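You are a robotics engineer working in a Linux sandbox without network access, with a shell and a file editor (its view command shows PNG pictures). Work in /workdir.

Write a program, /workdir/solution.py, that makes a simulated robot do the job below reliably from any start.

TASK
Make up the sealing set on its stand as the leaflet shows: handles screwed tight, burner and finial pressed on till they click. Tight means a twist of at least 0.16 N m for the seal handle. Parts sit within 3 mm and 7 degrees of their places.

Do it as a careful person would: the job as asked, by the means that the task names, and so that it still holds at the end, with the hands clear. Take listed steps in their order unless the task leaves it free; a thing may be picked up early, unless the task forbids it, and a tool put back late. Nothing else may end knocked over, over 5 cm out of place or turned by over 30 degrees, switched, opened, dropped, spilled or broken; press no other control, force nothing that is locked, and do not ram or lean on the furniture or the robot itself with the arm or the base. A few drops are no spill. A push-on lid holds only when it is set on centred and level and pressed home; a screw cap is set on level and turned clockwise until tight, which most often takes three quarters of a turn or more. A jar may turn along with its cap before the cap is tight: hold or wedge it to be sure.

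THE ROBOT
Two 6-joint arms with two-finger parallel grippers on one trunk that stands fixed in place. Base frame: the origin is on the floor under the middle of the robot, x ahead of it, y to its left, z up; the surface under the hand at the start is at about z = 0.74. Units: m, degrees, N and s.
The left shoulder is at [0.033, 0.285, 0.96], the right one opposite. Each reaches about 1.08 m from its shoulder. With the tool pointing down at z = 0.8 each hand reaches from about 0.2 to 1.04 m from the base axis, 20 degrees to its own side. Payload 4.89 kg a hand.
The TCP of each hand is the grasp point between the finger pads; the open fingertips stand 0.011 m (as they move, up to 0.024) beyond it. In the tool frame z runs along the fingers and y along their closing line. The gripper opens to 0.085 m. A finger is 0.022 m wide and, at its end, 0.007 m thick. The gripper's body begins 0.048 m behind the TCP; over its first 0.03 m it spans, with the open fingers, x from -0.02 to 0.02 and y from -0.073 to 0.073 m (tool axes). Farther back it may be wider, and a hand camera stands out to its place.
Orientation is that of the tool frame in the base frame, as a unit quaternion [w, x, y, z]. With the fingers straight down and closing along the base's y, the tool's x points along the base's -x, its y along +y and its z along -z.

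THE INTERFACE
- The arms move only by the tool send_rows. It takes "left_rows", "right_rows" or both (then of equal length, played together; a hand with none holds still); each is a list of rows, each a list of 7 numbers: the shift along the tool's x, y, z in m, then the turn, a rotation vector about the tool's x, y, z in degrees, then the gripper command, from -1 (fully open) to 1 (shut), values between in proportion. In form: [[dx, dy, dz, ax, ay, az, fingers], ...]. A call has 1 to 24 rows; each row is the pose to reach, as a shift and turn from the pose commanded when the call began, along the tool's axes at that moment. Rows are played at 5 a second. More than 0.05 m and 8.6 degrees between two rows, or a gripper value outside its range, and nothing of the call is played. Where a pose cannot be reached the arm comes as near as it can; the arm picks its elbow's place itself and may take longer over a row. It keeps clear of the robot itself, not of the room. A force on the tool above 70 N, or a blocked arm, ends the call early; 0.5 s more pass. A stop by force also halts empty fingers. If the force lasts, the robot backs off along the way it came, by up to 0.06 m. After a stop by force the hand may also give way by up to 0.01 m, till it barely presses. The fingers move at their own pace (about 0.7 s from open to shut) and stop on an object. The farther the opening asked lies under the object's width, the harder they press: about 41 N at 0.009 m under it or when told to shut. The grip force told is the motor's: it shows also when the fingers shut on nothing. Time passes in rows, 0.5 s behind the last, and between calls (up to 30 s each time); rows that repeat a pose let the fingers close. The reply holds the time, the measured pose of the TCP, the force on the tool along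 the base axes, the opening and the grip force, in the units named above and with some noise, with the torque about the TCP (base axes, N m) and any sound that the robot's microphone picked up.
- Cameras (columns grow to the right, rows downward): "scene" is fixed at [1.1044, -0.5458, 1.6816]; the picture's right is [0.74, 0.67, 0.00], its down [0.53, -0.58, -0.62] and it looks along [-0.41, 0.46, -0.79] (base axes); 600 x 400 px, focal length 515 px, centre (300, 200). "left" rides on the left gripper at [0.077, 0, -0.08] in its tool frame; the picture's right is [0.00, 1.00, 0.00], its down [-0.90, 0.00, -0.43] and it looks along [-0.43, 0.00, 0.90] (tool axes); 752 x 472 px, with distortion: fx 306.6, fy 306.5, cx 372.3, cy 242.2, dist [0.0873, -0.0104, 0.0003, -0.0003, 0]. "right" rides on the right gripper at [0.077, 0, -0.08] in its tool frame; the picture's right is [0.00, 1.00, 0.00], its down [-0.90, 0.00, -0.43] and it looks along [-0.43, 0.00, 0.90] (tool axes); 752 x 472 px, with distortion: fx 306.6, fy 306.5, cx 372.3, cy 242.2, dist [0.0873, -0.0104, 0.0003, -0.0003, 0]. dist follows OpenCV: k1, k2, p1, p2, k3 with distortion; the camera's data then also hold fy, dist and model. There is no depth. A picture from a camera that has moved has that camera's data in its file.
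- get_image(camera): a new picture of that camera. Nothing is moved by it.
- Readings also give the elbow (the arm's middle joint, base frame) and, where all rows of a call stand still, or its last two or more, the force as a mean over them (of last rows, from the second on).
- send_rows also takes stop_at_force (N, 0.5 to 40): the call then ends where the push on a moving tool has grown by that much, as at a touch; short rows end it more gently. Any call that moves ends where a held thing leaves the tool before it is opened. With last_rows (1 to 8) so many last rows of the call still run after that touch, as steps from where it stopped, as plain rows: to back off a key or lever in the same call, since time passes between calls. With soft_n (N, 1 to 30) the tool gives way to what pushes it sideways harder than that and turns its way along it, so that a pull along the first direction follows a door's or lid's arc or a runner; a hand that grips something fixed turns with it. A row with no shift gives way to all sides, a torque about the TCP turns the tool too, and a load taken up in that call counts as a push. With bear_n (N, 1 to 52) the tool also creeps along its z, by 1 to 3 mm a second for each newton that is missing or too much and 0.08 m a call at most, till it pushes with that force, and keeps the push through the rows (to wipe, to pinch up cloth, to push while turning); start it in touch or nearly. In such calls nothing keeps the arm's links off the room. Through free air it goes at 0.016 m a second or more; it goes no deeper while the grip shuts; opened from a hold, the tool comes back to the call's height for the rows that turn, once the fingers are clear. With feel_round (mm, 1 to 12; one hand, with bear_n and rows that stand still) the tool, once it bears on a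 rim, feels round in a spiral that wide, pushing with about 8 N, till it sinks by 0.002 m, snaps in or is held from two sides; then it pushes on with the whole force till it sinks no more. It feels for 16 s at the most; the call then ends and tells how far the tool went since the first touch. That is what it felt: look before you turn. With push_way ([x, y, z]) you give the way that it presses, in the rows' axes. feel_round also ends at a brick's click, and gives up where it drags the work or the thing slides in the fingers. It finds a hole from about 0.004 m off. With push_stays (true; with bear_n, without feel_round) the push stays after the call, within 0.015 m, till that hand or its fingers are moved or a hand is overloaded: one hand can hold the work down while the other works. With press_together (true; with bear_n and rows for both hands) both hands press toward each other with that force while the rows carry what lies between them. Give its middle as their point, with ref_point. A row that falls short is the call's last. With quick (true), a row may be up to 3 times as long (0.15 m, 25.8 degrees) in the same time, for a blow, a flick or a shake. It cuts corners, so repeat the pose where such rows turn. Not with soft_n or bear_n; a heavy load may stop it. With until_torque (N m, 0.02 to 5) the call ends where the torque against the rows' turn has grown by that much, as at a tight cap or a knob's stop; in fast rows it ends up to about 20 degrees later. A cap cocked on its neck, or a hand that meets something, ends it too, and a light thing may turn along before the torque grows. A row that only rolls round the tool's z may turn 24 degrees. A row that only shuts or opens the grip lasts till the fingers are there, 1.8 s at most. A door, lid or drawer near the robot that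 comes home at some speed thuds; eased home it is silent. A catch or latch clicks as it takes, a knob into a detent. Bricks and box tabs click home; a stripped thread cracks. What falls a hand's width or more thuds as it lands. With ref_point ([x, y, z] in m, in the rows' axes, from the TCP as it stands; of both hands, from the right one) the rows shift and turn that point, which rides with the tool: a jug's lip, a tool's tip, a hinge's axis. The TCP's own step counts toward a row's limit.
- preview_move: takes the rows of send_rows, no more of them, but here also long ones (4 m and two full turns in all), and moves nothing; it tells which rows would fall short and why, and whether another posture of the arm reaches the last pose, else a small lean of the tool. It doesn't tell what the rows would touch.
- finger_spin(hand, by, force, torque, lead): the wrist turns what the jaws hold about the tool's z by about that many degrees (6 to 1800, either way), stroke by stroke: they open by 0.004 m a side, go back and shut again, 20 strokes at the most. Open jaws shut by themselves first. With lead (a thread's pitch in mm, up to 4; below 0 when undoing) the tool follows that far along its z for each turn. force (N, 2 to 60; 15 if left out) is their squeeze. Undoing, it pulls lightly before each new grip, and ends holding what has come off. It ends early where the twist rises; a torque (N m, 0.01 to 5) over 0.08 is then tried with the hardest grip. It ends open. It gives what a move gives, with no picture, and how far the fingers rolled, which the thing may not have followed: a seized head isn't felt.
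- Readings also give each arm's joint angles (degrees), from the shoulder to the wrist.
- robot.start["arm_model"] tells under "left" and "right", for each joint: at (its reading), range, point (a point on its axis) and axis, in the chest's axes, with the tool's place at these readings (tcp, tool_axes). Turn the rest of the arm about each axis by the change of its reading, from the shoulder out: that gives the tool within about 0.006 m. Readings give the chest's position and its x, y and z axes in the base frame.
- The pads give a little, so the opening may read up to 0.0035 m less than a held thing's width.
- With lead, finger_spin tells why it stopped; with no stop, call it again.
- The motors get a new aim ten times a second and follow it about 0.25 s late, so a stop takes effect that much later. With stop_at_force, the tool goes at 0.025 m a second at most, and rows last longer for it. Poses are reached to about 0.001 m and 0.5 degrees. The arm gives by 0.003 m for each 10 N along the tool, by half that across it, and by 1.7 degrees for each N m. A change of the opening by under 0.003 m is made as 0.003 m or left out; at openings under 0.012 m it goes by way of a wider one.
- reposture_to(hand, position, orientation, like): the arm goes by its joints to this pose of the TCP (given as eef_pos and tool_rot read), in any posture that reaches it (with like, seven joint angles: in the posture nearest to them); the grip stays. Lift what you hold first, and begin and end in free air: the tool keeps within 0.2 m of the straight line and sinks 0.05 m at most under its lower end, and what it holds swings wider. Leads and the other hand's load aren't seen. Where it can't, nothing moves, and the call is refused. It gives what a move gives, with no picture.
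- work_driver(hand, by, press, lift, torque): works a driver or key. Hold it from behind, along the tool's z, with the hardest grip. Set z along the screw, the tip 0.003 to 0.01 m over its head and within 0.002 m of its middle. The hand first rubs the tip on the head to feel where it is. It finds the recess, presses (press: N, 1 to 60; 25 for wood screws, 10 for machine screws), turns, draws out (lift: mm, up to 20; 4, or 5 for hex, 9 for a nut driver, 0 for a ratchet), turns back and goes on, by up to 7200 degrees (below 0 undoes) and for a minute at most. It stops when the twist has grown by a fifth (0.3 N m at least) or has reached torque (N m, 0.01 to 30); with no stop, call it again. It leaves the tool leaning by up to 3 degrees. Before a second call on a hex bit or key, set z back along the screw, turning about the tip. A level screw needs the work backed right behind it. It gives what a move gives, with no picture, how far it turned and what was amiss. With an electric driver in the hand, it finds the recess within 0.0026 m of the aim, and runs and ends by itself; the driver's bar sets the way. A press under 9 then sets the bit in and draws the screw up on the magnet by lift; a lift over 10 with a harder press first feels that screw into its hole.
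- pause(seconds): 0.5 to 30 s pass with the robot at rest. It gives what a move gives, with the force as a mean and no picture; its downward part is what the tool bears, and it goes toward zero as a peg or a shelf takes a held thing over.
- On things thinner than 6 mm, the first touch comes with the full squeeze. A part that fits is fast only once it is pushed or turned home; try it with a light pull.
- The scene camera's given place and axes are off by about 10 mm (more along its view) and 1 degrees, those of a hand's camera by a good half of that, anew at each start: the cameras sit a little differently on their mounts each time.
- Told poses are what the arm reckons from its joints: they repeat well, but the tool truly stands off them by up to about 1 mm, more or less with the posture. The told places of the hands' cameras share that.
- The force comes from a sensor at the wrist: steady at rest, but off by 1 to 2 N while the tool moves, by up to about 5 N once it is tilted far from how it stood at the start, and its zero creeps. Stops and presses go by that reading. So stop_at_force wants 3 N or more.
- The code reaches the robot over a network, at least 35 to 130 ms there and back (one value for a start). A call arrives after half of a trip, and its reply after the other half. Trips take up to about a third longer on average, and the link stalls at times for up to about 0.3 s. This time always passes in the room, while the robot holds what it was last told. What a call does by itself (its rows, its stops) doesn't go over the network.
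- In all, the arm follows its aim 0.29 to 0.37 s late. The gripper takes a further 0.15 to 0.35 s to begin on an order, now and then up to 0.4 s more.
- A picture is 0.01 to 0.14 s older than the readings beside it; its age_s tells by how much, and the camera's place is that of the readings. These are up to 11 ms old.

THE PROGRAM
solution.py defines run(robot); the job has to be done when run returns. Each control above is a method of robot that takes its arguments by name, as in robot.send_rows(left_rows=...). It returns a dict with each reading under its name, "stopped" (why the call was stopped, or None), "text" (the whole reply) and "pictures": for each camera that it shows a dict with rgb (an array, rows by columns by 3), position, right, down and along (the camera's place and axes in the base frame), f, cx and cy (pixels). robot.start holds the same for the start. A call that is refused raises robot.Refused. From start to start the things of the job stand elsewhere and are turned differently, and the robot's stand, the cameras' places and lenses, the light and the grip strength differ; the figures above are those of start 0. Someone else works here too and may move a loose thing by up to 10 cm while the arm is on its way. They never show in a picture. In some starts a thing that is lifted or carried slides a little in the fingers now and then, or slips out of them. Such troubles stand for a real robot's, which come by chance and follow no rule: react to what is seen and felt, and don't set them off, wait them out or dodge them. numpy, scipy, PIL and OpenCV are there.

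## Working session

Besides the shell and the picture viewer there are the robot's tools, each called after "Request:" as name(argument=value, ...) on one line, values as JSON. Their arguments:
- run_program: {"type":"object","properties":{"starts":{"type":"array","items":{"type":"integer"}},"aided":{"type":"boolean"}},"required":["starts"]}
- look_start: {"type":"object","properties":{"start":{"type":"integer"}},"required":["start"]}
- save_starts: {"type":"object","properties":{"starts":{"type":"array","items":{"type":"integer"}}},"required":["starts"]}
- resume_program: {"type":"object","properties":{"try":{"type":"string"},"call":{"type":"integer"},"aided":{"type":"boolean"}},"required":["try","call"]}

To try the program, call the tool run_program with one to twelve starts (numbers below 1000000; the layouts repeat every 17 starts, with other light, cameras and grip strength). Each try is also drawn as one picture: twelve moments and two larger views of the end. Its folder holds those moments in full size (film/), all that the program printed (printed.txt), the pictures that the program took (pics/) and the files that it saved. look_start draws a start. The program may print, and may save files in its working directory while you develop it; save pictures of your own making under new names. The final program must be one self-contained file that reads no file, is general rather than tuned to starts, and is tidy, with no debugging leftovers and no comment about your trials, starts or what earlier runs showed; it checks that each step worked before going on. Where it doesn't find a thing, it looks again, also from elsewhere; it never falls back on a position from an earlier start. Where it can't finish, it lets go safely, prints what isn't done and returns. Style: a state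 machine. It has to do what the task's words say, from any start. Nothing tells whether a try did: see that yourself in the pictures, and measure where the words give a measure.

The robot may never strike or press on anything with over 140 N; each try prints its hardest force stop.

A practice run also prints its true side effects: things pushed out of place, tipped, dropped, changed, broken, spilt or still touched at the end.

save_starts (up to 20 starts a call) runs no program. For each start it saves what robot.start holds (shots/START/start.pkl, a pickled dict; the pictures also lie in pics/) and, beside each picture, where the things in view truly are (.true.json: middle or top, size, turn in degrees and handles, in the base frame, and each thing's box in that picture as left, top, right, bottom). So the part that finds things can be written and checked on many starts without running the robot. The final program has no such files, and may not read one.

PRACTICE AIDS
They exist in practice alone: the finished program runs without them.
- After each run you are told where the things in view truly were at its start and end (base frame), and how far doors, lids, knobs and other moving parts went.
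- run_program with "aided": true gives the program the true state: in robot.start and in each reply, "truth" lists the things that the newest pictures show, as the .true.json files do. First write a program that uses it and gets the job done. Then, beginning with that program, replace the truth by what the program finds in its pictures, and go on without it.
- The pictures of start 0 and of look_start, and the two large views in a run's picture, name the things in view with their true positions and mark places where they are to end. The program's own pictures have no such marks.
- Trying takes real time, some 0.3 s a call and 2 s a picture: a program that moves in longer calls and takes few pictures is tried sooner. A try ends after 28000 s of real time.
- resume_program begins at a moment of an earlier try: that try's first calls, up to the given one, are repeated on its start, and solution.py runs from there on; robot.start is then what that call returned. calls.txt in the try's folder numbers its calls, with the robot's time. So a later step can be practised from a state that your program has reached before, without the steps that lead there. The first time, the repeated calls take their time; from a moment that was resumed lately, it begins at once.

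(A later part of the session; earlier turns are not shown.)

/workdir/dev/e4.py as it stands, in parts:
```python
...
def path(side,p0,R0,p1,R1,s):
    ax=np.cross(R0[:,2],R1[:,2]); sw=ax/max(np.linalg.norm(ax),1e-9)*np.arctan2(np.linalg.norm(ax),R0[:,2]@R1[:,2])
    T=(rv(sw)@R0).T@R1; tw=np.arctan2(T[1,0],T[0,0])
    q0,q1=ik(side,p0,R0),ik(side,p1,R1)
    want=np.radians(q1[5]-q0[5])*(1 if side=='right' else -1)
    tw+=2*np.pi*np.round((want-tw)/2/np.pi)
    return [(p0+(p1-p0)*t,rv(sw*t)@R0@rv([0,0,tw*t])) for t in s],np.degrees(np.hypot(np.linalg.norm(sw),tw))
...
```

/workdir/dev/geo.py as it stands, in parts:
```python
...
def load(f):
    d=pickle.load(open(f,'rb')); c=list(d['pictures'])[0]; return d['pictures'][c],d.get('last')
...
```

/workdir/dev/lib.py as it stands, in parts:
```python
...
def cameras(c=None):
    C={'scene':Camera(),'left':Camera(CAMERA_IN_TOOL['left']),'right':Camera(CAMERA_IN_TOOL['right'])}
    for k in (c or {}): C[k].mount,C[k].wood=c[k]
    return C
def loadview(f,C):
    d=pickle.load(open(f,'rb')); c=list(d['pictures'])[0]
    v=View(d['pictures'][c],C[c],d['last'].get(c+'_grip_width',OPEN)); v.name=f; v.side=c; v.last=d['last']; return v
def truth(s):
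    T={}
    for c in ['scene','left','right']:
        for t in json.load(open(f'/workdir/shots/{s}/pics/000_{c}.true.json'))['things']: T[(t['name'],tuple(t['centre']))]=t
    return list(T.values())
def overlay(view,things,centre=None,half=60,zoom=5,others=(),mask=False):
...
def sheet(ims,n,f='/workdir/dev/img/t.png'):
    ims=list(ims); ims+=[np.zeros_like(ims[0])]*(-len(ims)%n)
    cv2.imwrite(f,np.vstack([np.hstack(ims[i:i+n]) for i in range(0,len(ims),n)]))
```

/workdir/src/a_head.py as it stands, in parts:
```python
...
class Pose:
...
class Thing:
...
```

```bash
cd /workdir && cat src/d_arm.py dev/lib.py dev/rec.py dev/t_cal.py dev/e4.py dev/vs.py
```

```text
# ---------------------------------------------------------------- the arms

JOINT_LIMITS = np.array([(-100, 100), (-60, 105), (15, 158), (-20, 215), (25, 155), (-171, 171)])
CAMERA_IN_TOOL = {'left': Pose((0.0771, 0.0005, -0.0783), CAMERA_AXES),
                  'right': Pose((0.0773, -0.0005, -0.0797), CAMERA_AXES)}
DOWN = np.diag([-1.0, 1, -1])
SHUT = 0.0


class Trouble(Exception):
    """A step did not work out; the state machine decides how to go on."""


def tool_axes(yaw, pitch=0.0):
    return turn(Z, yaw) @ DOWN @ turn(Y, pitch)


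def posture(side, tool):
    """The arm's joint angles and the middles of its joints from the hand to the shoulder; None if out of reach."""
    mirror = np.array([1, 1 if side == 'right' else -1, 1])
    base = np.array([0.06, -0.42, 0.96])
    x, z = tool.R[:, 0] * mirror, tool.R[:, 2] * mirror
    wrist = tool.p * mirror - 0.242 * z - base
    if length(wrist[:2]) < 0.2:
        return None
    pan = np.arctan2(wrist[1], wrist[0]) - np.arcsin(0.134 / length(wrist[:2]))
    ahead, aside = np.array([[np.cos(pan), np.sin(pan), 0], [-np.sin(pan), np.cos(pan), 0]])
    link = unit(cross(z, aside))
    knuckle = wrist - 0.1 * link
    bend = ((knuckle @ ahead) ** 2 + knuckle[2] ** 2 - 0.425 ** 2 - 0.392 ** 2) / (2 * 0.425 * 0.392)
    if abs(bend) > 1:
        return None
    elbow = np.arccos(bend)
    lift = np.arctan2(knuckle @ ahead, knuckle[2]) - np.arctan2(0.392 * np.sin(elbow), 0.425 + 0.392 * bend)
    angles = np.degrees([pan, lift, elbow, lift + elbow + np.pi / 2 - np.arctan2(link @ ahead, link[2]),
                         np.arccos(z @ aside), np.arctan2(cross(x, link) @ z, -link @ x)])
    if (angles < JOINT_LIMITS[:, 0]).any() or (angles > JOINT_LIMITS[:, 1]).any():
        return None
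    elbow_at = 0.425 * (np.sin(lift) * ahead + np.cos(lift) * Z)
    joints = np.array([wrist + 0.11 * z, wrist, knuckle, knuckle - 0.14 * aside, elbow_at])
    return angles, (joints + base) * mirror


def between(side, start, goal):
    """A function from 0..1 to the poses on the straight way, twisting round the way that the wrist allows, and the
    way's length and turn."""
    axis, tilt = unit(cross(start.R[:, 2], goal.R[:, 2])), angle_between(start.R[:, 2], goal.R[:, 2])
    twist = bearing(((turn(axis, tilt) @ start.R).T @ goal.R)[:, 0])
    ends = [posture(side, pose) for pose in (start, goal)]
    if None not in ends:
        wanted = (ends[1][0][5] - ends[0][0][5]) * (1 if side == 'right' else -1)
        twist = wanted + wrap(twist - wanted)

    def at(share):
        return Pose(start.p + share * (goal.p - start.p), turn(axis, tilt * share) @ start.R @ turn(Z, twist * share))
    return at, length(goal.p - start.p), float(np.hypot(tilt, twist))


def eased(effort):
    """Shares of a way that takes so many full-speed rows, with a soft start and end."""
    for count in itertools.count(1):
        rows = np.arange(1, count + 1)
        steps = np.minimum(np.minimum(0.5 * rows, 0.22 * rows[::-1] ** 1.4), 1)
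        if steps.sum() >= effort:
            return np.cumsum(steps) / steps.sum()


class Hand:
    """One arm. pose is where its tool is measured to be, aim where it was told to go."""

    def __init__(self, robot, side):
        self.robot, self.side = robot, side
        self.camera = Camera(CAMERA_IN_TOOL[side])
        self.asked = OPEN
        self.read(robot.start)
        self.lose_aim()

    def read(self, reply):
        side = self.side
        w, x, y, z = reply[side + '_tool_rot']
        self.pose = Pose(reply[side + '_eef_pos'], Rotation.from_quat([x, y, z, w]).as_matrix())
        self.force, self.torque = np.array(reply[side + '_force']), np.array(reply[side + '_ft_torque'])
        self.opening, self.squeeze = reply[side + '_grip_width'], reply[side + '_grip_force']
        self.text, self.stopped = reply.get('text', ''), reply.get('stopped')

    def lose_aim(self):
        self.aim, self.doubt = self.pose, np.diag([1.5 * MM] * 3 + [0.02] * 3) ** 2

    def move_aim(self, pose):
        """Rows are relative to the aim, so an error in its turn grows into an error of place along the way."""
        growth = np.eye(6)
        growth[:3, 3:] = np.cross(np.eye(3), pose.p - self.aim.p).T
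        self.aim, self.doubt = pose, growth @ self.doubt @ growth.T + np.diag([0.03 * MM] * 3 + [1e-4] * 3) ** 2

    def correct_aim(self):
        """In free air the tool stands close to its aim: a Kalman step brings the two together."""
        gap = np.r_[self.pose.p - self.aim.p, Rotation.from_matrix(self.pose.R @ self.aim.R.T).as_rotvec()]
        noise = np.diag([0.5 * MM] * 3 + [0.004] * 3) ** 2
        if gap @ np.linalg.solve(self.doubt + noise, gap) > 40:
            return self.lose_aim()
        gain = self.doubt @ np.linalg.inv(self.doubt + noise)
        change = gain @ gap
        self.aim = Pose(self.aim.p + change[:3], turn(np.degrees(change[3:]), 1) @ self.aim.R)
        self.doubt -= gain @ self.doubt

    def play(self, poses, **options):
        """Sends the tool through the poses, one a row. Returns whether it went all the way."""
        fingers = float(np.clip(1 - 2 * self.asked / OPEN, -1, 1))
        for first in range(0, len(poses), 24):
            batch = poses[first:first + 24]
            steps = [self.aim.inverse() @ pose for pose in batch]
            rows = [[*step.p.tolist(), *Rotation.from_matrix(step.R).as_rotvec(degrees=True).tolist(), fingers]
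                    for step in steps]
            self.read(self.robot.send_rows(**{self.side + '_rows': rows}, **options))
            if self.stopped and "row's line" in self.text:
                way = unit(batch[-1].p - self.aim.p)
                self.move_aim(self.aim.shifted(way * ((self.pose.p - self.aim.p) @ way)))
                self.doubt[:3, :3] += np.outer(way, way) * MM ** 2
                return False
            if self.stopped or 'out of reach' in self.text or 'bear_n' in options:
                self.lose_aim()
                return False
            self.move_aim(batch[-1])
        return True

    def travel(self, *goals, speed=0.07):
        poses = []
        for start, goal in zip([self.aim, *goals], goals):
            at, distance, degrees = between(self.side, start, goal)
            if distance > 0.05 * MM or degrees > 0.05:
                poses += [at(share) for share in eased(max(distance / speed, degrees / 20))]
        if poses:
            if not self.play(poses + poses[-1:], quick=True):
                raise Trouble(f'the {self.side} arm was stopped on its way')
            self.correct_aim()

    def feel(self, way, newtons, row=5 * MM):
        """Moves by way until something pushes back. Returns whether it did."""
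        count = max(int(np.ceil(length(way) / row)), 1)
        return not self.play([self.aim.shifted(way * k / count) for k in range(1, count + 1)], stop_at_force=newtons)

    def rest(self, rows=2, **options):
        return self.play([self.aim] * rows, **options)

    def fingers(self, opening):
        self.asked = opening
        self.rest(1)

    def look(self):
        picture = self.robot.get_image(camera=self.side)['pictures'][self.side]
        return View(picture, self.camera, self.opening)
"""dev helper: loads src/*.py into one namespace"""
import glob,pickle,json,os,time,sys
exec(compile(''.join(open(f).read() for f in sorted(glob.glob('/workdir/src/*.py'))),'/workdir/dev/_all.py','exec'))
open('/workdir/dev/_all.py','w').write(''.join(open(f).read() for f in sorted(glob.glob('/workdir/src/*.py'))))
np.set_printoptions(precision=2,suppress=True,linewidth=200)
def cameras(c=None):
    C={'scene':Camera(),'left':Camera(CAMERA_IN_TOOL['left']),'right':Camera(CAMERA_IN_TOOL['right'])}
    for k in (c or {}): C[k].mount,C[k].wood=c[k]
    return C
def loadview(f,C):
    d=pickle.load(open(f,'rb')); c=list(d['pictures'])[0]
    v=View(d['pictures'][c],C[c],d['last'].get(c+'_grip_width',OPEN)); v.name=f; v.side=c; v.last=d['last']; return v
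def truth(s):
    T={}
    for c in ['scene','left','right']:
        for t in json.load(open(f'/workdir/shots/{s}/pics/000_{c}.true.json'))['things']: T[(t['name'],tuple(t['centre']))]=t
    return list(T.values())
def overlay(view,things,centre=None,half=60,zoom=5,others=(),mask=False):
    im=view.rgb[:,:,::-1].astype(np.uint8).copy()
    if mask:
        im[cv2.morphologyEx(view.free,cv2.MORPH_GRADIENT,np.ones((2,2),np.uint8))>0]=(255,0,255)
    if centre is None: o=np.zeros(2); sz=np.array(im.shape[1::-1])
    else: o=np.round(view.project(centre))-half; sz=np.array([2*half]*2)
    M=np.array([[zoom,0,(-o[0]+.5)*zoom-.5],[0,zoom,(-o[1]+.5)*zoom-.5]],float)
    im=cv2.warpAffine(im,M,tuple(int(a) for a in sz*zoom),flags=cv2.INTER_CUBIC)
    for t in things:
        P,_,_=t.edges(view.pose.p); P=P[view.visible(t,P,others)]
        for u in view.project(P)@M[:,:2].T+M[:,2]: cv2.circle(im,tuple(int(a) for a in np.round(u)),1 if zoom>2 else 0,(255,255,0) if 'green' not in t.kind else (255,0,255),-1)
    return im
def sheet(ims,n,f='/workdir/dev/img/t.png'):
    ims=list(ims); ims+=[np.zeros_like(ims[0])]*(-len(ims)%n)
    cv2.imwrite(f,np.vstack([np.hstack(ims[i:i+n]) for i in range(0,len(ims),n)]))


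# ---- dev recorder
import pickle, time
np.set_printoptions(precision=2, suppress=True, linewidth=200)
LOG = open('log.txt', 'w')
def log(*a): print(*a, file=LOG, flush=True)
class Rec:
    def __init__(s, robot):
        s.robot = robot; s.start = robot.start; s.Refused = robot.Refused; s.n = 0; s.last = robot.start
    def __getattr__(s, name):
        def call(**kw):
            r = getattr(s.robot, name)(**kw); s.n += 1
            if name == 'get_image':
                d = dict(r); d['last'] = {k: v for k, v in s.last.items() if k != 'pictures'}
                pickle.dump(d, open(f'v{s.n:03d}.pkl', 'wb')); log(f'#{s.n} picture', kw['camera'])
            elif name != 'preview_move':
                s.last = r
                side = kw.get('hand') or ('left' if 'left_rows' in kw else 'right')
                ex = [l for l in r['text'].split('\n') if not l.startswith(('left_', 'right_', 'chest', 'time_s', 'hardest', 'stops so')) and 'joints allow' not in l]
                o = {k: v for k, v in kw.items() if 'rows' not in k and k != 'hand'}
                log(f"#{s.n} t={r['time_s']} {name[:6]} {side[0]} {len(kw.get(side + '_rows', []))} {o if o != {'quick': True} else 'q'} p={np.array(r[side + '_eef_pos']) * 1000} F={r[side + '_force']} T={r[side + '_ft_torque']} w={r[side + '_grip_width'] * 1000:.1f}/{r[side + '_grip_force']}", *ex)
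            return r
        return call
import sys; sys.path.insert(0,'/workdir/dev')
from lib import *
out={}; ims=[]
for s in (0,1,2,4,5,6,8,9,11,12,14,16):
    st=pickle.load(open(f'runs/007_start{s}/start.pkl','rb')); tr=truth(s)[0]; C=cameras()
    t0=time.time(); V0=[View(st['pictures'][c],C[c]) for c in C]
    def best(kind,pose,within,deg,views,cell=5*MM):
        r=[(match(t,v,within,deg,cell),t) for v in views for t in [Thing(kind,pose)]]
        return max(r,key=lambda a:a[0])[1],[round(a,2) for a,_ in r]
    S,q=best('stand',flat_pose(.75,.05,TABLE_Z),.36,180,V0)
    T0=[best(k,flat_pose(*S.pose.p+[-.04,m*.28,0]),.16,30,V0,4*MM) for k,m in (('lamp tray',1),('seal tray',-1))]
    V={side:[loadview(f'runs/007_start{s}/{side[0].upper()}{i}.pkl',C) for i in range(7)] for side in ('left','right')}
    ok=[calibrate(S,V[side][3:]) for side in V]
    T=[]
    for (t0_,q0),side in zip(T0,V):
        t,q1=best(t0_.kind,t0_.pose,.06,9,V[side][:3],3*MM); f=fit(t,V[side][:3],[],(4,4,0),(0,0,2),(4,2.5,1.5)); T.append(t)
        q+=[q0,q1,round(f[0],2),(t0_.pose.p-t.pose.p)[:2]*1000]
    Lf=Thing('leaflet',T[1].pose@Pose((-.16,0,0),turn(Z,90)@turn(X,90-LEAFLET_LEAN)))
    sc=loadview(f'runs/007_start{s}/S.pkl',C); s2=S.at(S.pose); match(s2,sc,.06,6); fit(s2,[sc],[],(15,15,15),(1,1,1),(4,3,2,1.5)); sc.pose=S.pose@s2.pose.inverse()@sc.pose
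    vs=[sc]+V['right'][:3]; match_leaflet(Lf,vs,.12,10); f=fit(Lf,vs,[],(6,6,0),(0,0,2),(5,3,2))
    rel=T[1].pose.inverse()@Lf.pose
    print(s,ok,q,'leaf',round(f[0],2),rel.p[:2]*1000,round(bearing(rel.R[:,0]),1),'trays',[(t.pose.p-S.pose.p)[:2]*1000 for t in T],[round(bearing(t.pose.R[:,0])) for t in T],'%.1fs'%(time.time()-t0))
    out[s]=({k:(C[k].mount,C[k].wood) for k in V},{t.kind:(t.pose.p,t.pose.R) for t in [S,Lf,*T]})
    g=np.stack(np.meshgrid(np.arange(-225,225,.75),np.arange(315,-15,-.75),[0]),-1)[:,:,0]*MM
    ims.append(sc.sample(sc.project(Lf.pose.out(g)),method=cv2.INTER_CUBIC)[:,:,::-1].clip(0,255).astype(np.uint8)[190:])
pickle.dump(out,open('dev/cal2.pkl','wb')); sheet(ims,3)
CAM=np.array([0.077,0,-0.08])
def rv(v): return Rot.from_rotvec(v).as_matrix()
def path(side,p0,R0,p1,R1,s):
    ax=np.cross(R0[:,2],R1[:,2]); sw=ax/max(np.linalg.norm(ax),1e-9)*np.arctan2(np.linalg.norm(ax),R0[:,2]@R1[:,2])
    T=(rv(sw)@R0).T@R1; tw=np.arctan2(T[1,0],T[0,0])
    q0,q1=ik(side,p0,R0),ik(side,p1,R1)
    want=np.radians(q1[5]-q0[5])*(1 if side=='right' else -1)
    tw+=2*np.pi*np.round((want-tw)/2/np.pi)
    return [(p0+(p1-p0)*t,rv(sw*t)@R0@rv([0,0,tw*t])) for t in s],np.degrees(np.hypot(np.linalg.norm(sw),tw))
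def go(A,p,Rm,v=0.075,w=22,g=-1):
    A.sync(); p=np.array(p,float)
    _,ang=path(A.side,A.p,A.R,p,Rm,[])
    e=max(np.linalg.norm(p-A.p)/v,ang/w)
    n=1
    while True:
        st=np.minimum(np.minimum(0.55*np.arange(1,n+1),0.22*np.arange(n,0,-1)**1.4),1)
        if st.sum()>=e: break
        n+=1
    P,_=path(A.side,A.p,A.R,p,Rm,np.r_[np.cumsum(st)/st.sum(),1])
    rows=[[*map(float,A.R.T@(a-A.p)),*map(float,Rot.from_matrix(A.R.T@b).as_rotvec(degrees=True)),g] for a,b in P]
    A.r=A.robot.send_rows(**{A.side+'_rows':rows},quick=True); A.sync(); A.g=g
LOG=open('log.txt','w')
def view(A,name,X,yaw,pitch,d):
    Rm=ori(yaw,pitch); p=np.array(X)-Rm@(CAM+d*np.array([-0.25,0,0.968]))
    for k in range(40):
        q=ik(A.side,p,Rm)
        if q is not None and q[2]>22: break
        b=np.array([0.06,-0.42 if A.side=='right' else 0.42,0]); dd=(p-b)*[1,1,0]; p=p-0.01*dd/np.linalg.norm(dd)
    go(A,p,Rm); r=A.look(name); print(name,np.round(p,4),k,brief(A.r,A.side),extra(A.r),r['pictures'][A.side]['position'],file=LOG,flush=True)
def run(robot):
    N[0]=1
    S=[t for t in robot.start['truth'] if 'stand' in t['name']]
    sx,sy=S[0]['centre'][:2]
    pickle.dump(robot.start,open('start.pkl','wb'))
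    R=Arm(robot,'right'); L=Arm(robot,'left')
    go(R,[R.p[0],min(R.p[1],sy-0.3),1.07],R.R)
    for A,n,m in ((L,'L',1),(R,'R',-1)):
        az=np.degrees(np.arctan2(sy-0.42*m,sx-0.06))
        view(A,n+'0',[sx-0.02,sy+m*0.31,0.75],0,0,0.36)
        view(A,n+'1',[sx-0.08,sy+m*0.28,0.75],m*70,0,0.30)
        view(A,n+'2',[sx+0.07,sy+m*0.28,0.75],m*110,0,0.28)
        view(A,n+'3',[sx,sy,0.762],az+m*100,0,0.25)
        view(A,n+'4',[sx,sy,0.762],az,0,0.25)
        view(A,n+'5',[sx,sy,0.762],az-m*100,0,0.25)
        view(A,n+'6',[sx,sy,0.762],az-m*30,25,0.25)
        if m==1: go(L,[0.45,max(sy+0.45,0.45),1.05],ori(0))
    R.look('S','scene')
    print(time.strftime('%X'))
"""vs.py run ids... [-c x0,y0,x1,y1] [-z zoom] [-n cols]: sheet of recorded views"""
import sys,pickle,cv2,numpy as np,glob
a=sys.argv[1:]; opt={'-c':'0,0,752,472','-z':'1','-n':'0'}
for k in list(opt):
    if k in a: i=a.index(k); opt[k]=a[i+1]; del a[i:i+2]
x0,y0,x1,y1=map(int,opt['-c'].split(',')); z=float(opt['-z']); ims=[]
for n in a[1:]:
    d=pickle.load(open(f'/workdir/runs/{a[0]}/v{int(n):03d}.pkl','rb')); im=list(d['pictures'].values())[0]['rgb'][:,:,::-1]
    c=np.zeros((472,752,3),np.uint8); c[:im.shape[0],:im.shape[1]]=im
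    im=cv2.resize(c[y0:y1,x0:x1],None,fx=z,fy=z,interpolation=cv2.INTER_CUBIC); cv2.putText(im,n,(3,16),0,.6,(255,0,255),2); ims.append(im)
n=int(opt['-n']) or max(1,min(len(ims),1900//ims[0].shape[1])); ims+=[ims[0]*0]*(-len(ims)%n)
cv2.imwrite('/workdir/dev/img/t.png',np.vstack([np.hstack(ims[i:i+n]) for i in range(0,len(ims),n)]))
```

View /workdir/dev/img/t.png

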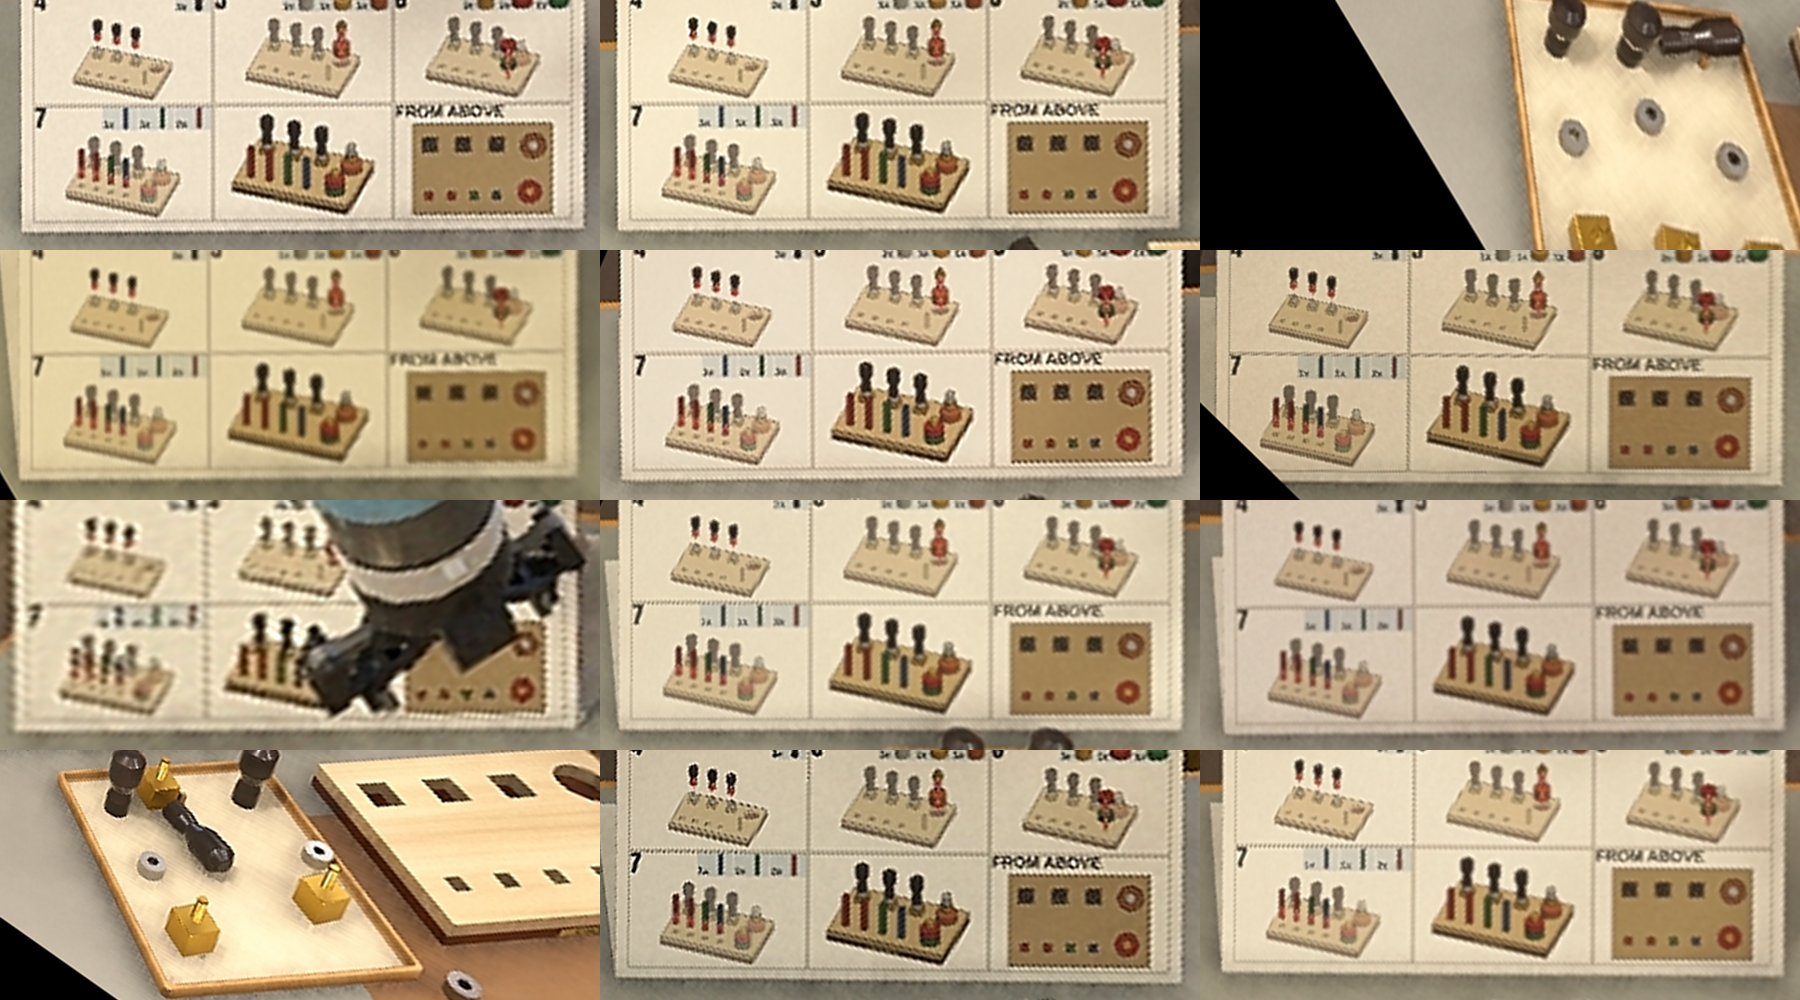

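View /workdir/start0/pics/000_scene.png

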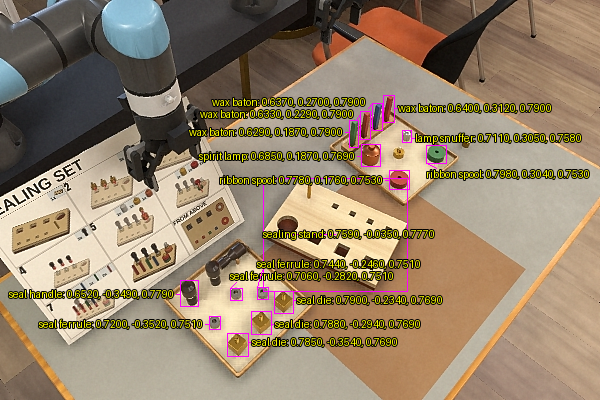

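```bash
cd /workdir && cat > dev/t1.py <<'E'
import sys; sys.path.insert(0,'/workdir/dev')
from lib import *
cal=pickle.load(open('dev/cal2.pkl','rb')); ims=[]
for s in (2,6,12):
    C=cameras(cal[s][0]); T=[Thing(k,Pose(*v)) for k,v in cal[s][1].items()]
    for n in ('L0','R0'):
        v=loadview(f'runs/007_start{s}/{n}.pkl',C); ims.append(overlay(v,T,zoom=1,mask=True))
sheet(ims,2)
E
python dev/t1.py
```

```text
(no output)
```

View /workdir/dev/img/t.png

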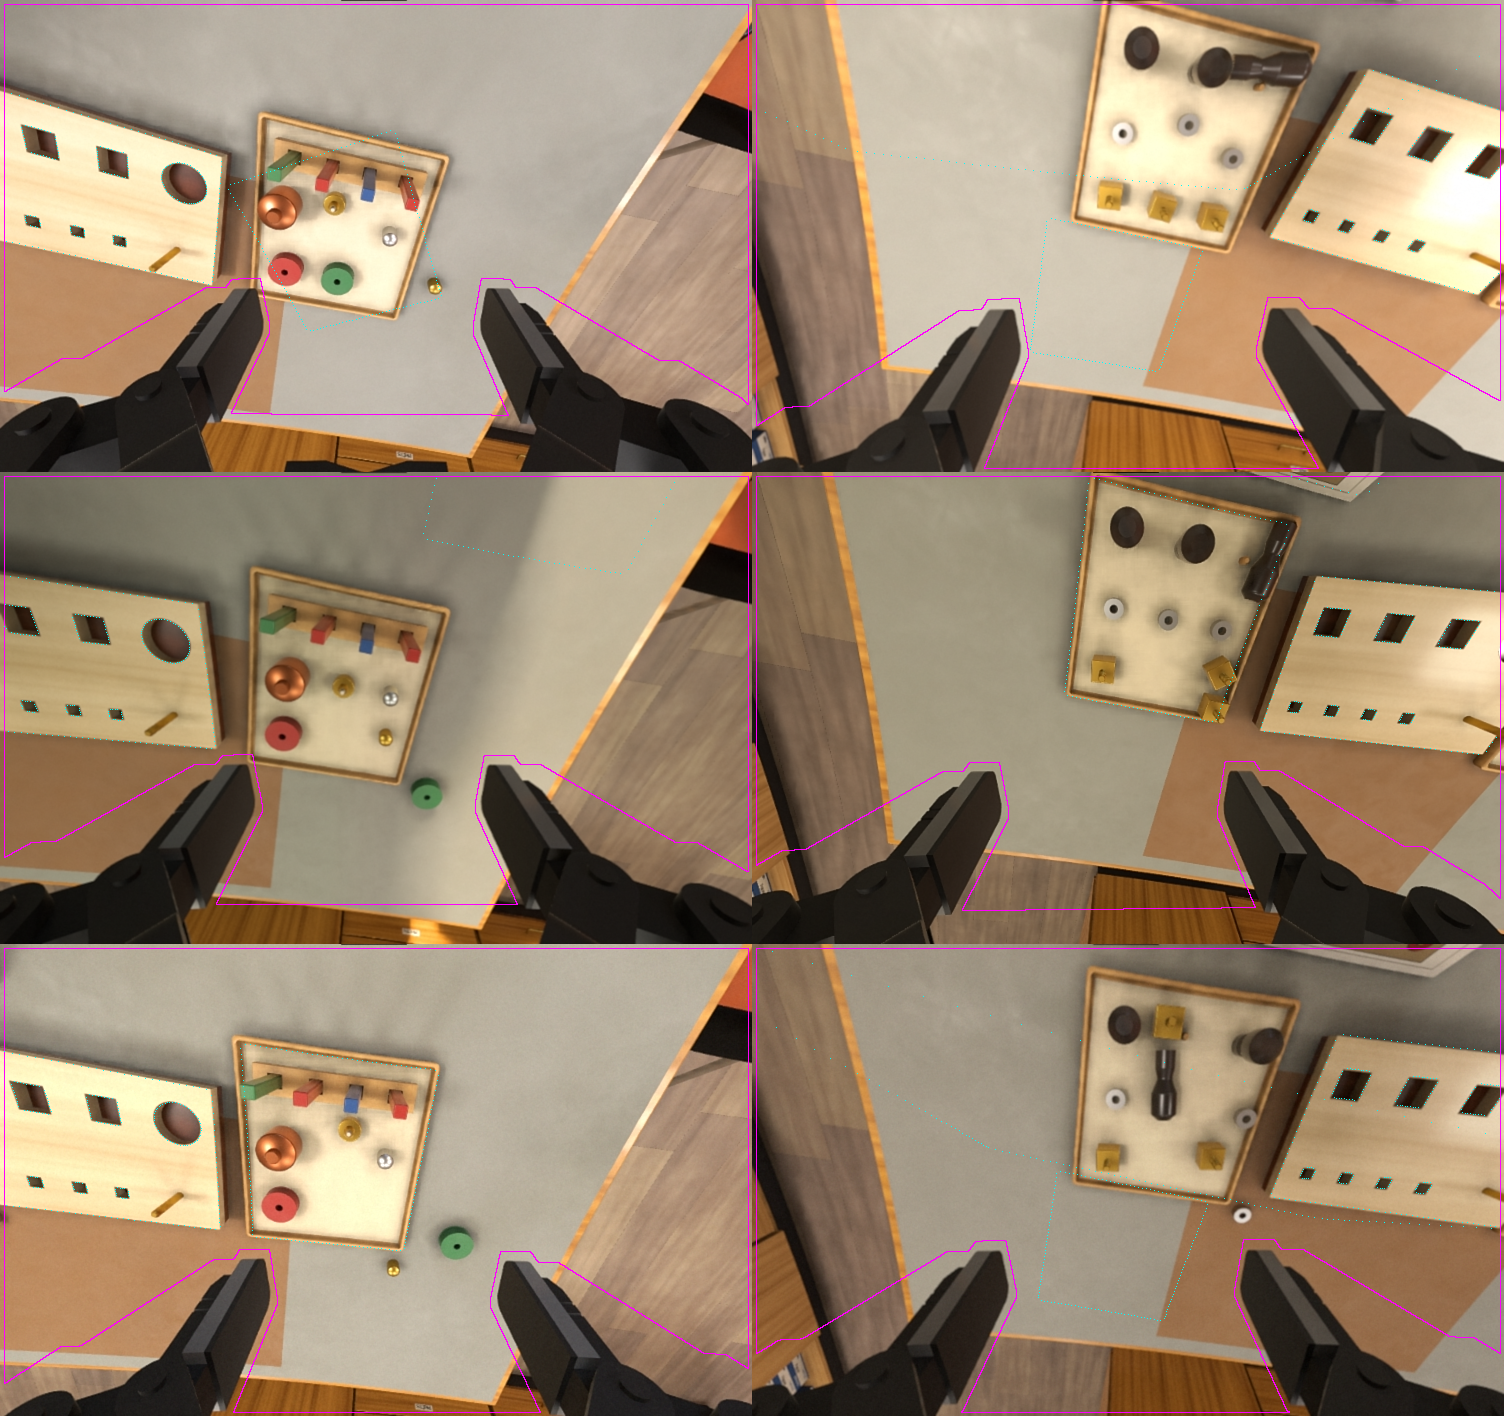

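```bash
cd /workdir
cat dev/e6.py; grep -n "until_torque" -A3 runs/010_start1/log.txt | tail -42 | cut -c1-260
```

```text
def run(robot):
    robot = Rec(robot)
    M, p, R = pickle.load(open('/workdir/dev/cal.pkl', 'rb'))[1]
    stand = Thing('stand', Pose(p, R))
    H = Hand(robot, 'left'); H.mount[:] = M['left']
    def tool(at, yaw, tip, w): return Pose(np.array(at) + Z * (tip * MM + fingertip(w * MM)), tool_axes(yaw))
    def job(kind, start, yaw, tip, w, seat, entry, yaw2, off=(0, 0), press=False):
        log('==', kind)
        t = Thing(kind, start)
        H.asked = (w + 10) * MM
        g = tool(t.pose.p, yaw, tip, w)
        H.travel(Pose([*H.aim.p[:2], max(H.aim.p[2], .9)], H.aim.R), Pose([*g.p[:2], .9], g.R), g.shifted(Z * (t.shape.height + 0.01 - tip * MM)))
        v = H.look(); log('fit', fit(t, [v], [], (3, 3, 0), (0, 0, 3 * ('baton' in kind))), (t.pose.p - start.p) * 1000)
        if 'baton' in kind: yaw = wrap(bearing(t.pose.R[:, 0]) - yaw, 90) + yaw
        g = tool(t.pose.p, yaw, tip, w)
        H.travel(Pose([*g.p[:2], H.aim.p[2]], g.R), g, speed=.03)
        H.fingers(SHUT if kind != 'red spool' else .038); H.look()
        held = H.pose.inverse() @ t.pose
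        target = tool(stand.pose.out(np.array([*seat, entry]) * MM + [*np.multiply(off, MM), 0]), bearing(R[:, 0]) + yaw2, tip, w)
        h = .87 + tip * MM
        H.travel(Pose([*H.aim.p[:2], h], H.aim.R), Pose([*target.p[:2], h], target.R), target.shifted(Z * 4 * MM))
        v = H.look()
        s2 = stand.at(stand.pose); t.pose = v.tool @ held; v.carried = [t]
        log('stand', fit(s2, [v], [], (2, 2, 1), (.2, .2, .5), (3, 2, 1.5)), (s2.pose.p - stand.pose.p) * 1000)
        p0 = t.pose.p; log('inhand', fit(t, [v], [], (1, 1, 0), (0, 0, 0)), (t.pose.p - p0) * 1000)
        err = t.pose.p - s2.pose.out(np.array([*seat, entry]) * MM); log('err', err * 1000)
        H.travel(Pose(v.tool.p + (np.array([*off, 0]) * MM - err) * [1, 1, 0], H.aim.R)); log('aim', H.aim.p * 1000)
        hit = H.feel(-Z * 0.05, 6); log('depth', (target.p[2] - H.pose.p[2]) * 1000)
        if target.p[2] - H.pose.p[2] < 2 * MM:
            H.look(); H.rest(4, bear_n=10, feel_round=3); log('depth', (target.p[2] - H.pose.p[2]) * 1000)
            H.feel(-Z * 0.05, 6); log('depth', (target.p[2] - H.pose.p[2]) * 1000)
        if 'spool' in kind:
            for k in range(3): H.feel(-Z * 0.03, 6); log('depth', (target.p[2] - H.pose.p[2]) * 1000)
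        H.look()
        H.fingers((w + 8) * MM)
        H.travel(H.aim.shifted(Z * .05)); H.look()
        if press: push(seat, 74 - 7.8 + 18, 0)
    def push(seat, z, w):
        if w == 0: H.fingers(SHUT)
        else: H.asked = (w + 6) * MM
        g = Pose(stand.pose.out(np.array([*seat, z + 2]) * MM) + Z * fingertip(w * MM), H.aim.R)
        H.travel(g.shifted(Z * .004)); H.feel(-Z * .004, 4)
        if w: H.fingers(SHUT)
        H.look()
        H.feel(-Z * .006, 4, 2 * MM)
        for i in range(12):
            H.play([H.aim.shifted(-Z * 2 * MM)] * 3)
            if H.force[2] > 42: break
        H.look()
        H.travel(H.aim.shifted(Z * H.force[2] * .5 * MM)); H.fingers((w + 8) * MM)
        H.travel(H.aim.shifted(Z * .05)); H.look()
    H.asked = .033; push(WELL, 70, 11.6)
    job('snuffer', flat_pose(.642, .227, .745), 0, 8, 18.6, WELL, 14 + 40 + 29, 0)
    job('green spool', flat_pose(.721, .176, .745), 0, 2, 42, SPINDLE, 74, 90)
    job('red spool', flat_pose(.734, .303, .74), 90, 2, 42, SPINDLE, 74, 90)
    job('finial', flat_pose(.7877, .308, .74), 0, 3, 17.4, SPINDLE, 74, 90, press=True)
5:#4 t=173.6 send_r r 16 {'until_torque': 0.1} p=[703.  -47.2 863.3] F=[-1.1, 0.6, -0.5] T=[0.17, 0.15, 0.02] w=27.7/50.5
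6-#5 t=175.1 send_r r 1 {} p=[703.5 -47.4 863.2] F=[-0.1, 0.0, -0.8] T=[0.01, -0.04, -0.01] w=34.7/0.1
7-q6 159.89097668704994 [19.9, 41.1, 0.0, 75.5, 117.0, 90.6, 159.9]
8-#6 t=179.2 send_r r 17 {} p=[703.3 -47.2 863.5] F=[0.1, -0.2, -0.8] T=[0.02, -0.01, 0.0] w=34.7/0.0
--
11:#9 t=185.0 send_r r 16 {'until_torque': 0.1} p=[703.1 -47.  862.7] F=[-2.2, -0.1, -0.6] T=[0.1, 0.18, 0.0] w=27.7/50.4
12-#10 t=186.3 send_r r 1 {} p=[703.2 -47.  862.7] F=[-0.1, -0.5, -0.8] T=[0.09, -0.01, -0.01] w=34.7/0.1
13-q6 159.9291412857634 [19.9, 41.2, 0.0, 75.4, 117.0, 90.5, 159.9]
14-#11 t=190.4 send_r r 17 {} p=[703.1 -46.9 862.7] F=[-0.1, -0.2, -0.7] T=[0.05, -0.05, -0.01] w=34.7/0.1
--
17:#14 t=196.9 send_r r 16 {'until_torque': 0.1} p=[703.3 -47.3 861.4] F=[-0.9, 0.9, -0.5] T=[0.29, 0.17, 0.01] w=27.7/50.6
18-#15 t=198.4 send_r r 1 {} p=[703.1 -47.1 861.5] F=[-0.1, -0.4, -0.5] T=[0.04, -0.01, -0.02] w=34.7/0.0
19-q6 160.0275654445196 [19.8, 41.3, 0.0, 75.4, 116.8, 90.2, 160.0]
20-#16 t=202.6 send_r r 17 {} p=[703.3 -47.2 861.5] F=[0.5, -0.2, -0.8] T=[0.05, 0.05, -0.02] w=34.7/0.1
--
23:#19 t=209.3 send_r r 16 {'until_torque': 0.1} p=[703.1 -47.1 860.6] F=[-2.5, 1.1, -0.8] T=[0.14, 0.18, 0.0] w=27.7/50.7
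24-#20 t=210.6 send_r r 1 {} p=[703.1 -47.1 860.7] F=[-0.2, 0.0, -1.0] T=[-0.01, -0.05, -0.02] w=34.7/0.0
25-q6 159.98961621989804 [19.7, 41.2, 0.0, 75.7, 117.3, 90.1, 159.9]
26-#21 t=214.7 send_r r 17 {} p=[703.1 -47.  860.7] F=[0.2, 0.0, -0.7] T=[0.02, 0.0, -0.02] w=34.7/0.1
--
29:#24 t=220.2 send_r r 16 {'until_torque': 0.1} p=[703.  -47.4 860.2] F=[0.2, -0.3, -0.3] T=[0.14, 0.0, -0.15] w=27.7/50.8 stopped in row 10 (right hand): the torque grew by the amount asked; the commanded pose is now the measured one
30-#25 t=221.3 send_r r 2 {} p=[702.9 -47.4 860.2] F=[0.3, 0.1, -0.8] T=[0.09, -0.06, -0.11] w=27.7/51.1
31-#26 t=222.7 send_r r 3 {} p=[702.8 -47.1 860.3] F=[-1.0, -0.1, -0.2] T=[0.07, -0.07, -0.01] w=27.7/50.6
32-#27 t=223.9 send_r r 3 {} p=[702.9 -47.2 860.2] F=[0.2, -0.3, -0.4] T=[-0.04, -0.08, 0.11] w=27.7/51.0
```

```bash
cd /workdir && grep -n "snap" -B7 -A2 runs/012_start1/log.txt | cut -c1-220; python - <<'E'
import sys; sys.path.insert(0,'/workdir/dev')
from lib import *
for s in (0,1,2,3,4,5,6,7,8,9,27,11,12,13,14,15,16):
    T=truth(s); S=[t for t in T if 'stand' in t['name']][0]
    P=np.array([t['centre'] for t in T])
    st=pickle.load(open(f'shots/{s}/start.pkl','rb'))
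    print(s,S['centre'][:2],S.get('turn_deg',S.get('turn')),P.min(0)[:2],P.max(0)[:2],st['left_eef_pos'],st['right_eef_pos'])
print(S)
E
```

```text
8-#8 t=63.7 send_r l 3 {} p=[772.1 -49.7 836.3] F=[-1.9, 2.0, 11.8] T=[-0.04, 0.15, 0.02] w=12.0/50.4
9-#9 t=65.0 send_r l 3 {} p=[772.3 -49.8 836.1] F=[-2.9, 2.4, 15.3] T=[-0.01, 0.16, 0.02] w=12.0/50.6
10-#10 t=66.3 send_r l 3 {} p=[772.  -49.8 836.1] F=[-0.5, 2.5, 18.8] T=[0.02, 0.16, 0.01] w=12.0/51.0
11-#11 t=67.6 send_r l 3 {} p=[772.4 -49.8 836. ] F=[-3.7, 3.5, 22.3] T=[0.0, 0.22, 0.02] w=12.0/50.7
12-#12 t=68.9 send_r l 3 {} p=[772.3 -49.9 835.8] F=[-1.6, 3.4, 24.8] T=[0.05, 0.23, 0.02] w=12.0/50.6
13-#13 t=70.2 send_r l 3 {} p=[772.2 -49.9 835.2] F=[-1.8, 3.7, 27.2] T=[0.06, 0.23, 0.02] w=12.0/50.8
14-#14 t=71.5 send_r l 3 {} p=[772.4 -50.1 834.9] F=[-1.8, 3.6, 30.1] T=[0.08, 0.25, 0.02] w=12.0/51.1
15:#15 t=72.8 send_r l 3 {} p=[772.4 -49.5 832.1] F=[-4.7, 5.7, 28.9] T=[0.16, 0.18, 0.0] w=12.0/50.5 heard: snap
16-#16 t=74.1 send_r l 3 {} p=[772.4 -49.5 832.1] F=[-6.6, 6.4, 33.1] T=[0.19, 0.22, 0.0] w=12.0/51.1
17-#17 t=75.5 send_r l 3 {} p=[772.4 -49.5 832.1] F=[-7.5, 6.9, 36.5] T=[0.19, 0.23, 0.0] w=12.0/50.6
--
118-#84 picture left
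119-#85 t=159.8 send_r l 3 {'stop_at_force': 4} p=[ 765.7 -134.   848.4] F=[-0.4, 0.5, 0.8] T=[-0.07, -0.02, 0.02] w=0.0/40.6 stopped in row 3 (left hand): the force on the tool changed by as much as was asked; the comma
120-#86 t=161.1 send_r l 3 {} p=[ 765.8 -134.1  848.3] F=[-0.6, 0.7, 3.4] T=[-0.08, -0.03, 0.01] w=0.0/41.1
121-#87 t=162.4 send_r l 3 {} p=[ 766.  -134.2  848.3] F=[-0.8, 0.8, 6.9] T=[-0.09, -0.01, 0.01] w=0.0/41.5
122-#88 t=163.7 send_r l 3 {} p=[ 766.2 -134.5  848.2] F=[-0.8, 1.0, 10.2] T=[-0.06, 0.04, 0.02] w=0.0/40.2
123-#89 t=165.1 send_r l 3 {} p=[ 766.1 -134.4  848.2] F=[-1.0, 1.0, 12.8] T=[-0.1, -0.01, 0.02] w=0.0/41.2
124-#90 t=166.3 send_r l 3 {} p=[ 766.2 -134.4  848.1] F=[-1.2, 1.2, 16.2] T=[-0.09, 0.04, 0.02] w=0.0/41.1
125:#91 t=167.7 send_r l 3 {} p=[ 765.7 -134.5  847.1] F=[-3.0, 1.8, 18.4] T=[0.0, 0.02, 0.02] w=0.0/41.2 heard: snap
126-#92 t=169.0 send_r l 3 {} p=[ 765.7 -134.5  847.1] F=[-5.0, 3.6, 22.4] T=[0.03, 0.06, 0.0] w=0.0/40.0
127-#93 t=170.3 send_r l 3 {} p=[ 765.7 -134.5  847.1] F=[-5.8, 3.9, 25.7] T=[0.07, 0.08, 0.0] w=0.0/41.0
0 [0.759, -0.035] None [ 0.63 -0.35] [0.8  0.31] [0.5663, 0.1827, 1.0584] [0.5697, -0.2665, 1.0146]
1 [0.677, -0.092] None [ 0.57 -0.43] [0.74 0.3 ] [0.5857, 0.1095, 1.0411] [0.6731, -0.4187, 1.0864]
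2 [0.723, -0.044] None [ 0.59 -0.38] [0.84 0.3 ] [0.6146, 0.1989, 1.0161] [0.5226, -0.2025, 1.0712]
3 [0.75, -0.046] None [ 0.59 -0.37] [0.84 0.29] [0.604, 0.2911, 1.0768] [0.5014, -0.2499, 1.0824]
4 [0.717, -0.11] None [ 0.6  -0.44] [0.89 0.28] [0.5244, 0.1978, 1.0722] [0.557, -0.3587, 1.0729]
5 [0.807, -0.044] None [ 0.62 -0.36] [0.9  0.42] [0.6785, 0.3257, 1.0351] [0.6031, -0.2324, 0.9904]
6 [0.761, -0.037] None [ 0.62 -0.36] [0.95 0.35] [0.6631, 0.1946, 1.0286] [0.6885, -0.3029, 1.0283]
7 [0.735, 0.039] None [ 0.65 -0.28] [0.82 0.38] [0.5349, 0.3206, 1.0381] [0.6807, -0.2895, 1.0673]
8 [0.771, 0.259] None [ 0.54 -0.09] [0.86 0.68] [0.5261, 0.4749, 1.0425] [0.5603, 0.0337, 1.0691]
9 [0.793, 0.134] None [ 0.6  -0.17] [0.88 0.49] [0.6706, 0.414, 1.061] [0.5565, -0.0668, 1.0651]
27 [0.695, -0.08] None [ 0.59 -0.41] [0.8  0.27] [0.6332, 0.2089, 1.0205] [0.6534, -0.4128, 1.0044]
11 [0.741, -0.044] None [ 0.59 -0.36] [0.75 0.36] [0.5489, 0.2364, 1.0068] [0.5946, -0.2388, 1.0676]
12 [0.745, -0.02] None [ 0.63 -0.35] [0.88 0.4 ] [0.689, 0.2575, 1.021] [0.5306, -0.1801, 1.0465]
13 [0.741, -0.071] None [ 0.6 -0.4] [0.82 0.35] [0.6667, 0.2666, 1.0725] [0.6293, -0.3505, 1.0167]
14 [0.746, -0.068] None [ 0.63 -0.39] [0.88 0.27] [0.5894, 0.1354, 1.0336] [0.504, -0.2456, 1.0366]
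15 [0.806, -0.039] None [ 0.64 -0.4 ] [0.83 0.25] [0.5173, 0.2157, 1.064] [0.6645, -0.2708, 1.0793]
16 [0.709, 0.092] None [ 0.54 -0.25] [0.84 0.51] [0.5117, 0.3789, 1.0544] [0.6658, -0.2131, 1.0472]
{'name': 'sealing stand', 'centre': [0.709, 0.092, 0.777], 'size': [0.26, 0.17, 0.074], 'yaw': -170.0, 'tilt': 0, 'foot_top_z': [0.74, 0.814], 'box': [546, 44, 786, 306]}
```

```bash
cd /workdir && tail -n +29 runs/010_start1/log.txt | cut -c1-200 | head -24; grep -n "q6" runs/009_start1/log.txt | head -3; grep -n "feel_round" -B2 -A2 runs/009_start1/log.txt runs/011_start1/log.txt | cut -c1-420 | head -40
```

```text
#24 t=220.2 send_r r 16 {'until_torque': 0.1} p=[703.  -47.4 860.2] F=[0.2, -0.3, -0.3] T=[0.14, 0.0, -0.15] w=27.7/50.8 stopped in row 10 (right hand): the torque grew by the amount asked; the comman
#25 t=221.3 send_r r 2 {} p=[702.9 -47.4 860.2] F=[0.3, 0.1, -0.8] T=[0.09, -0.06, -0.11] w=27.7/51.1
#26 t=222.7 send_r r 3 {} p=[702.8 -47.1 860.3] F=[-1.0, -0.1, -0.2] T=[0.07, -0.07, -0.01] w=27.7/50.6
#27 t=223.9 send_r r 3 {} p=[702.9 -47.2 860.2] F=[0.2, -0.3, -0.4] T=[-0.04, -0.08, 0.11] w=27.7/51.0
#28 t=225.2 send_r r 3 {} p=[702.8 -47.2 860.2] F=[-0.4, -0.5, -0.2] T=[0.03, -0.02, 0.2] w=27.7/50.5
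#29 t=226.6 send_r r 3 {} p=[702.7 -47.2 860.2] F=[0.2, -0.1, -0.8] T=[-0.01, 0.02, 0.21] w=27.7/50.8
#30 t=227.9 send_r r 3 {} p=[702.7 -47.2 860.2] F=[0.2, 0.0, -0.9] T=[0.0, 0.03, 0.26] w=27.7/50.8
#31 t=229.2 send_r r 3 {} p=[702.7 -47.2 860.2] F=[0.7, -0.4, -0.5] T=[0.02, 0.08, 0.31] w=27.2/50.6
#32 t=230.5 send_r r 3 {} p=[702.7 -47.2 860.2] F=[0.0, -0.5, -0.7] T=[0.04, -0.04, 0.32] w=27.2/50.4
#33 t=231.8 send_r r 3 {} p=[702.7 -47.2 860.3] F=[0.3, -0.2, -0.7] T=[0.01, 0.0, 0.39] w=27.2/50.7
#34 t=233.1 send_r r 1 {} p=[702.7 -47.2 860.3] F=[0.1, -0.2, -0.7] T=[0.02, -0.01, -0.01] w=34.7/0.0
#35 picture right
#36 t=234.5 send_r r 3 q p=[702.7 -47.5 910.2] F=[0.1, 0.1, -1.0] T=[-0.01, -0.01, -0.02] w=34.7/0.1
#37 picture right
runs/009_start1/log.txt-33-depth 1.8116303235725661
runs/009_start1/log.txt-34-#24 picture right
runs/009_start1/log.txt:35:#25 t=38.2 send_r r 4 {'bear_n': 10, 'feel_round': 4} p=[640.  -48.7 794.4] F=[-0.2, 0.4, -0.9] T=[0.08, 0.08, -0.03] w=26.0/50.5 the right tool went since the first touch: [-0.0014, -0.0006, 0.0002] stopped in row 4 (right hand): it sank and bears again, or is held from two sides; the commanded pose is now the measured one
runs/009_start1/log.txt-36-depth 13.611630323572598
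runs/009_start1/log.txt-37-#26 t=39.4 send_r r 6 {'stop_at_force': 6} p=[640.1 -48.6 794.4] F=[0.4, 0.0, -0.4] T=[0.08, 0.05, -0.04] w=26.0/51.1 stopped in row 3 (right hand): the force on the tool changed by as much as was asked; the commanded pose now lies on the row's line, as far along as the tool got
--
runs/009_start1/log.txt-95-depth 2.8454041276750885
runs/009_start1/log.txt-96-#69 picture right
runs/009_start1/log.txt:97:#70 t=109.2 send_r r 4 {'bear_n': 10, 'feel_round': 4} p=[703.  -47.5 866.4] F=[0.4, 0.5, 5.0] T=[0.1, -0.04, 0.02] w=27.7/51.0 the right tool went since the first touch: [-0.0005, -0.0003, -0.0016]
runs/009_start1/log.txt-98-depth 4.545404127675123
runs/009_start1/log.txt-99-#71 t=110.2 send_r r 6 {'stop_at_force': 6} p=[703.2 -47.4 866.5] F=[0.4, 0.2, 0.8] T=[0.04, -0.07, -0.03] w=27.7/50.2 stopped in row 2 (right hand): the force on the tool changed by as much as was asked; the commanded pose now lies on the row's line, as far along as the tool got
--
runs/011_start1/log.txt-173-depth 1.9761214456335274
runs/011_start1/log.txt-174-#123 picture left
runs/011_start1/log.txt:175:#124 t=172.7 send_r l 4 {'bear_n': 10, 'feel_round': 3} p=[ 579.9 -144.   842.9] F=[-2.1, 4.7, 8.4] T=[0.14, 0.36, 0.06] w=12.0/50.2 the left tool went since the first touch: [0.0008, -0.0016, 0.0]
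runs/011_start1/log.txt-176-depth 14.576121445633582
runs/011_start1/log.txt-177-#125 t=173.8 send_r l 10 {'stop_at_force': 6} p=[ 580.1 -144.4  842.9] F=[-1.1, 2.0, 0.7] T=[0.04, 0.12, 0.04] w=12.0/51.1 stopped in row 3 (left hand): the force on the tool changed by as much as was asked; the commanded pose now lies on the row's line, as far along as the tool got
```

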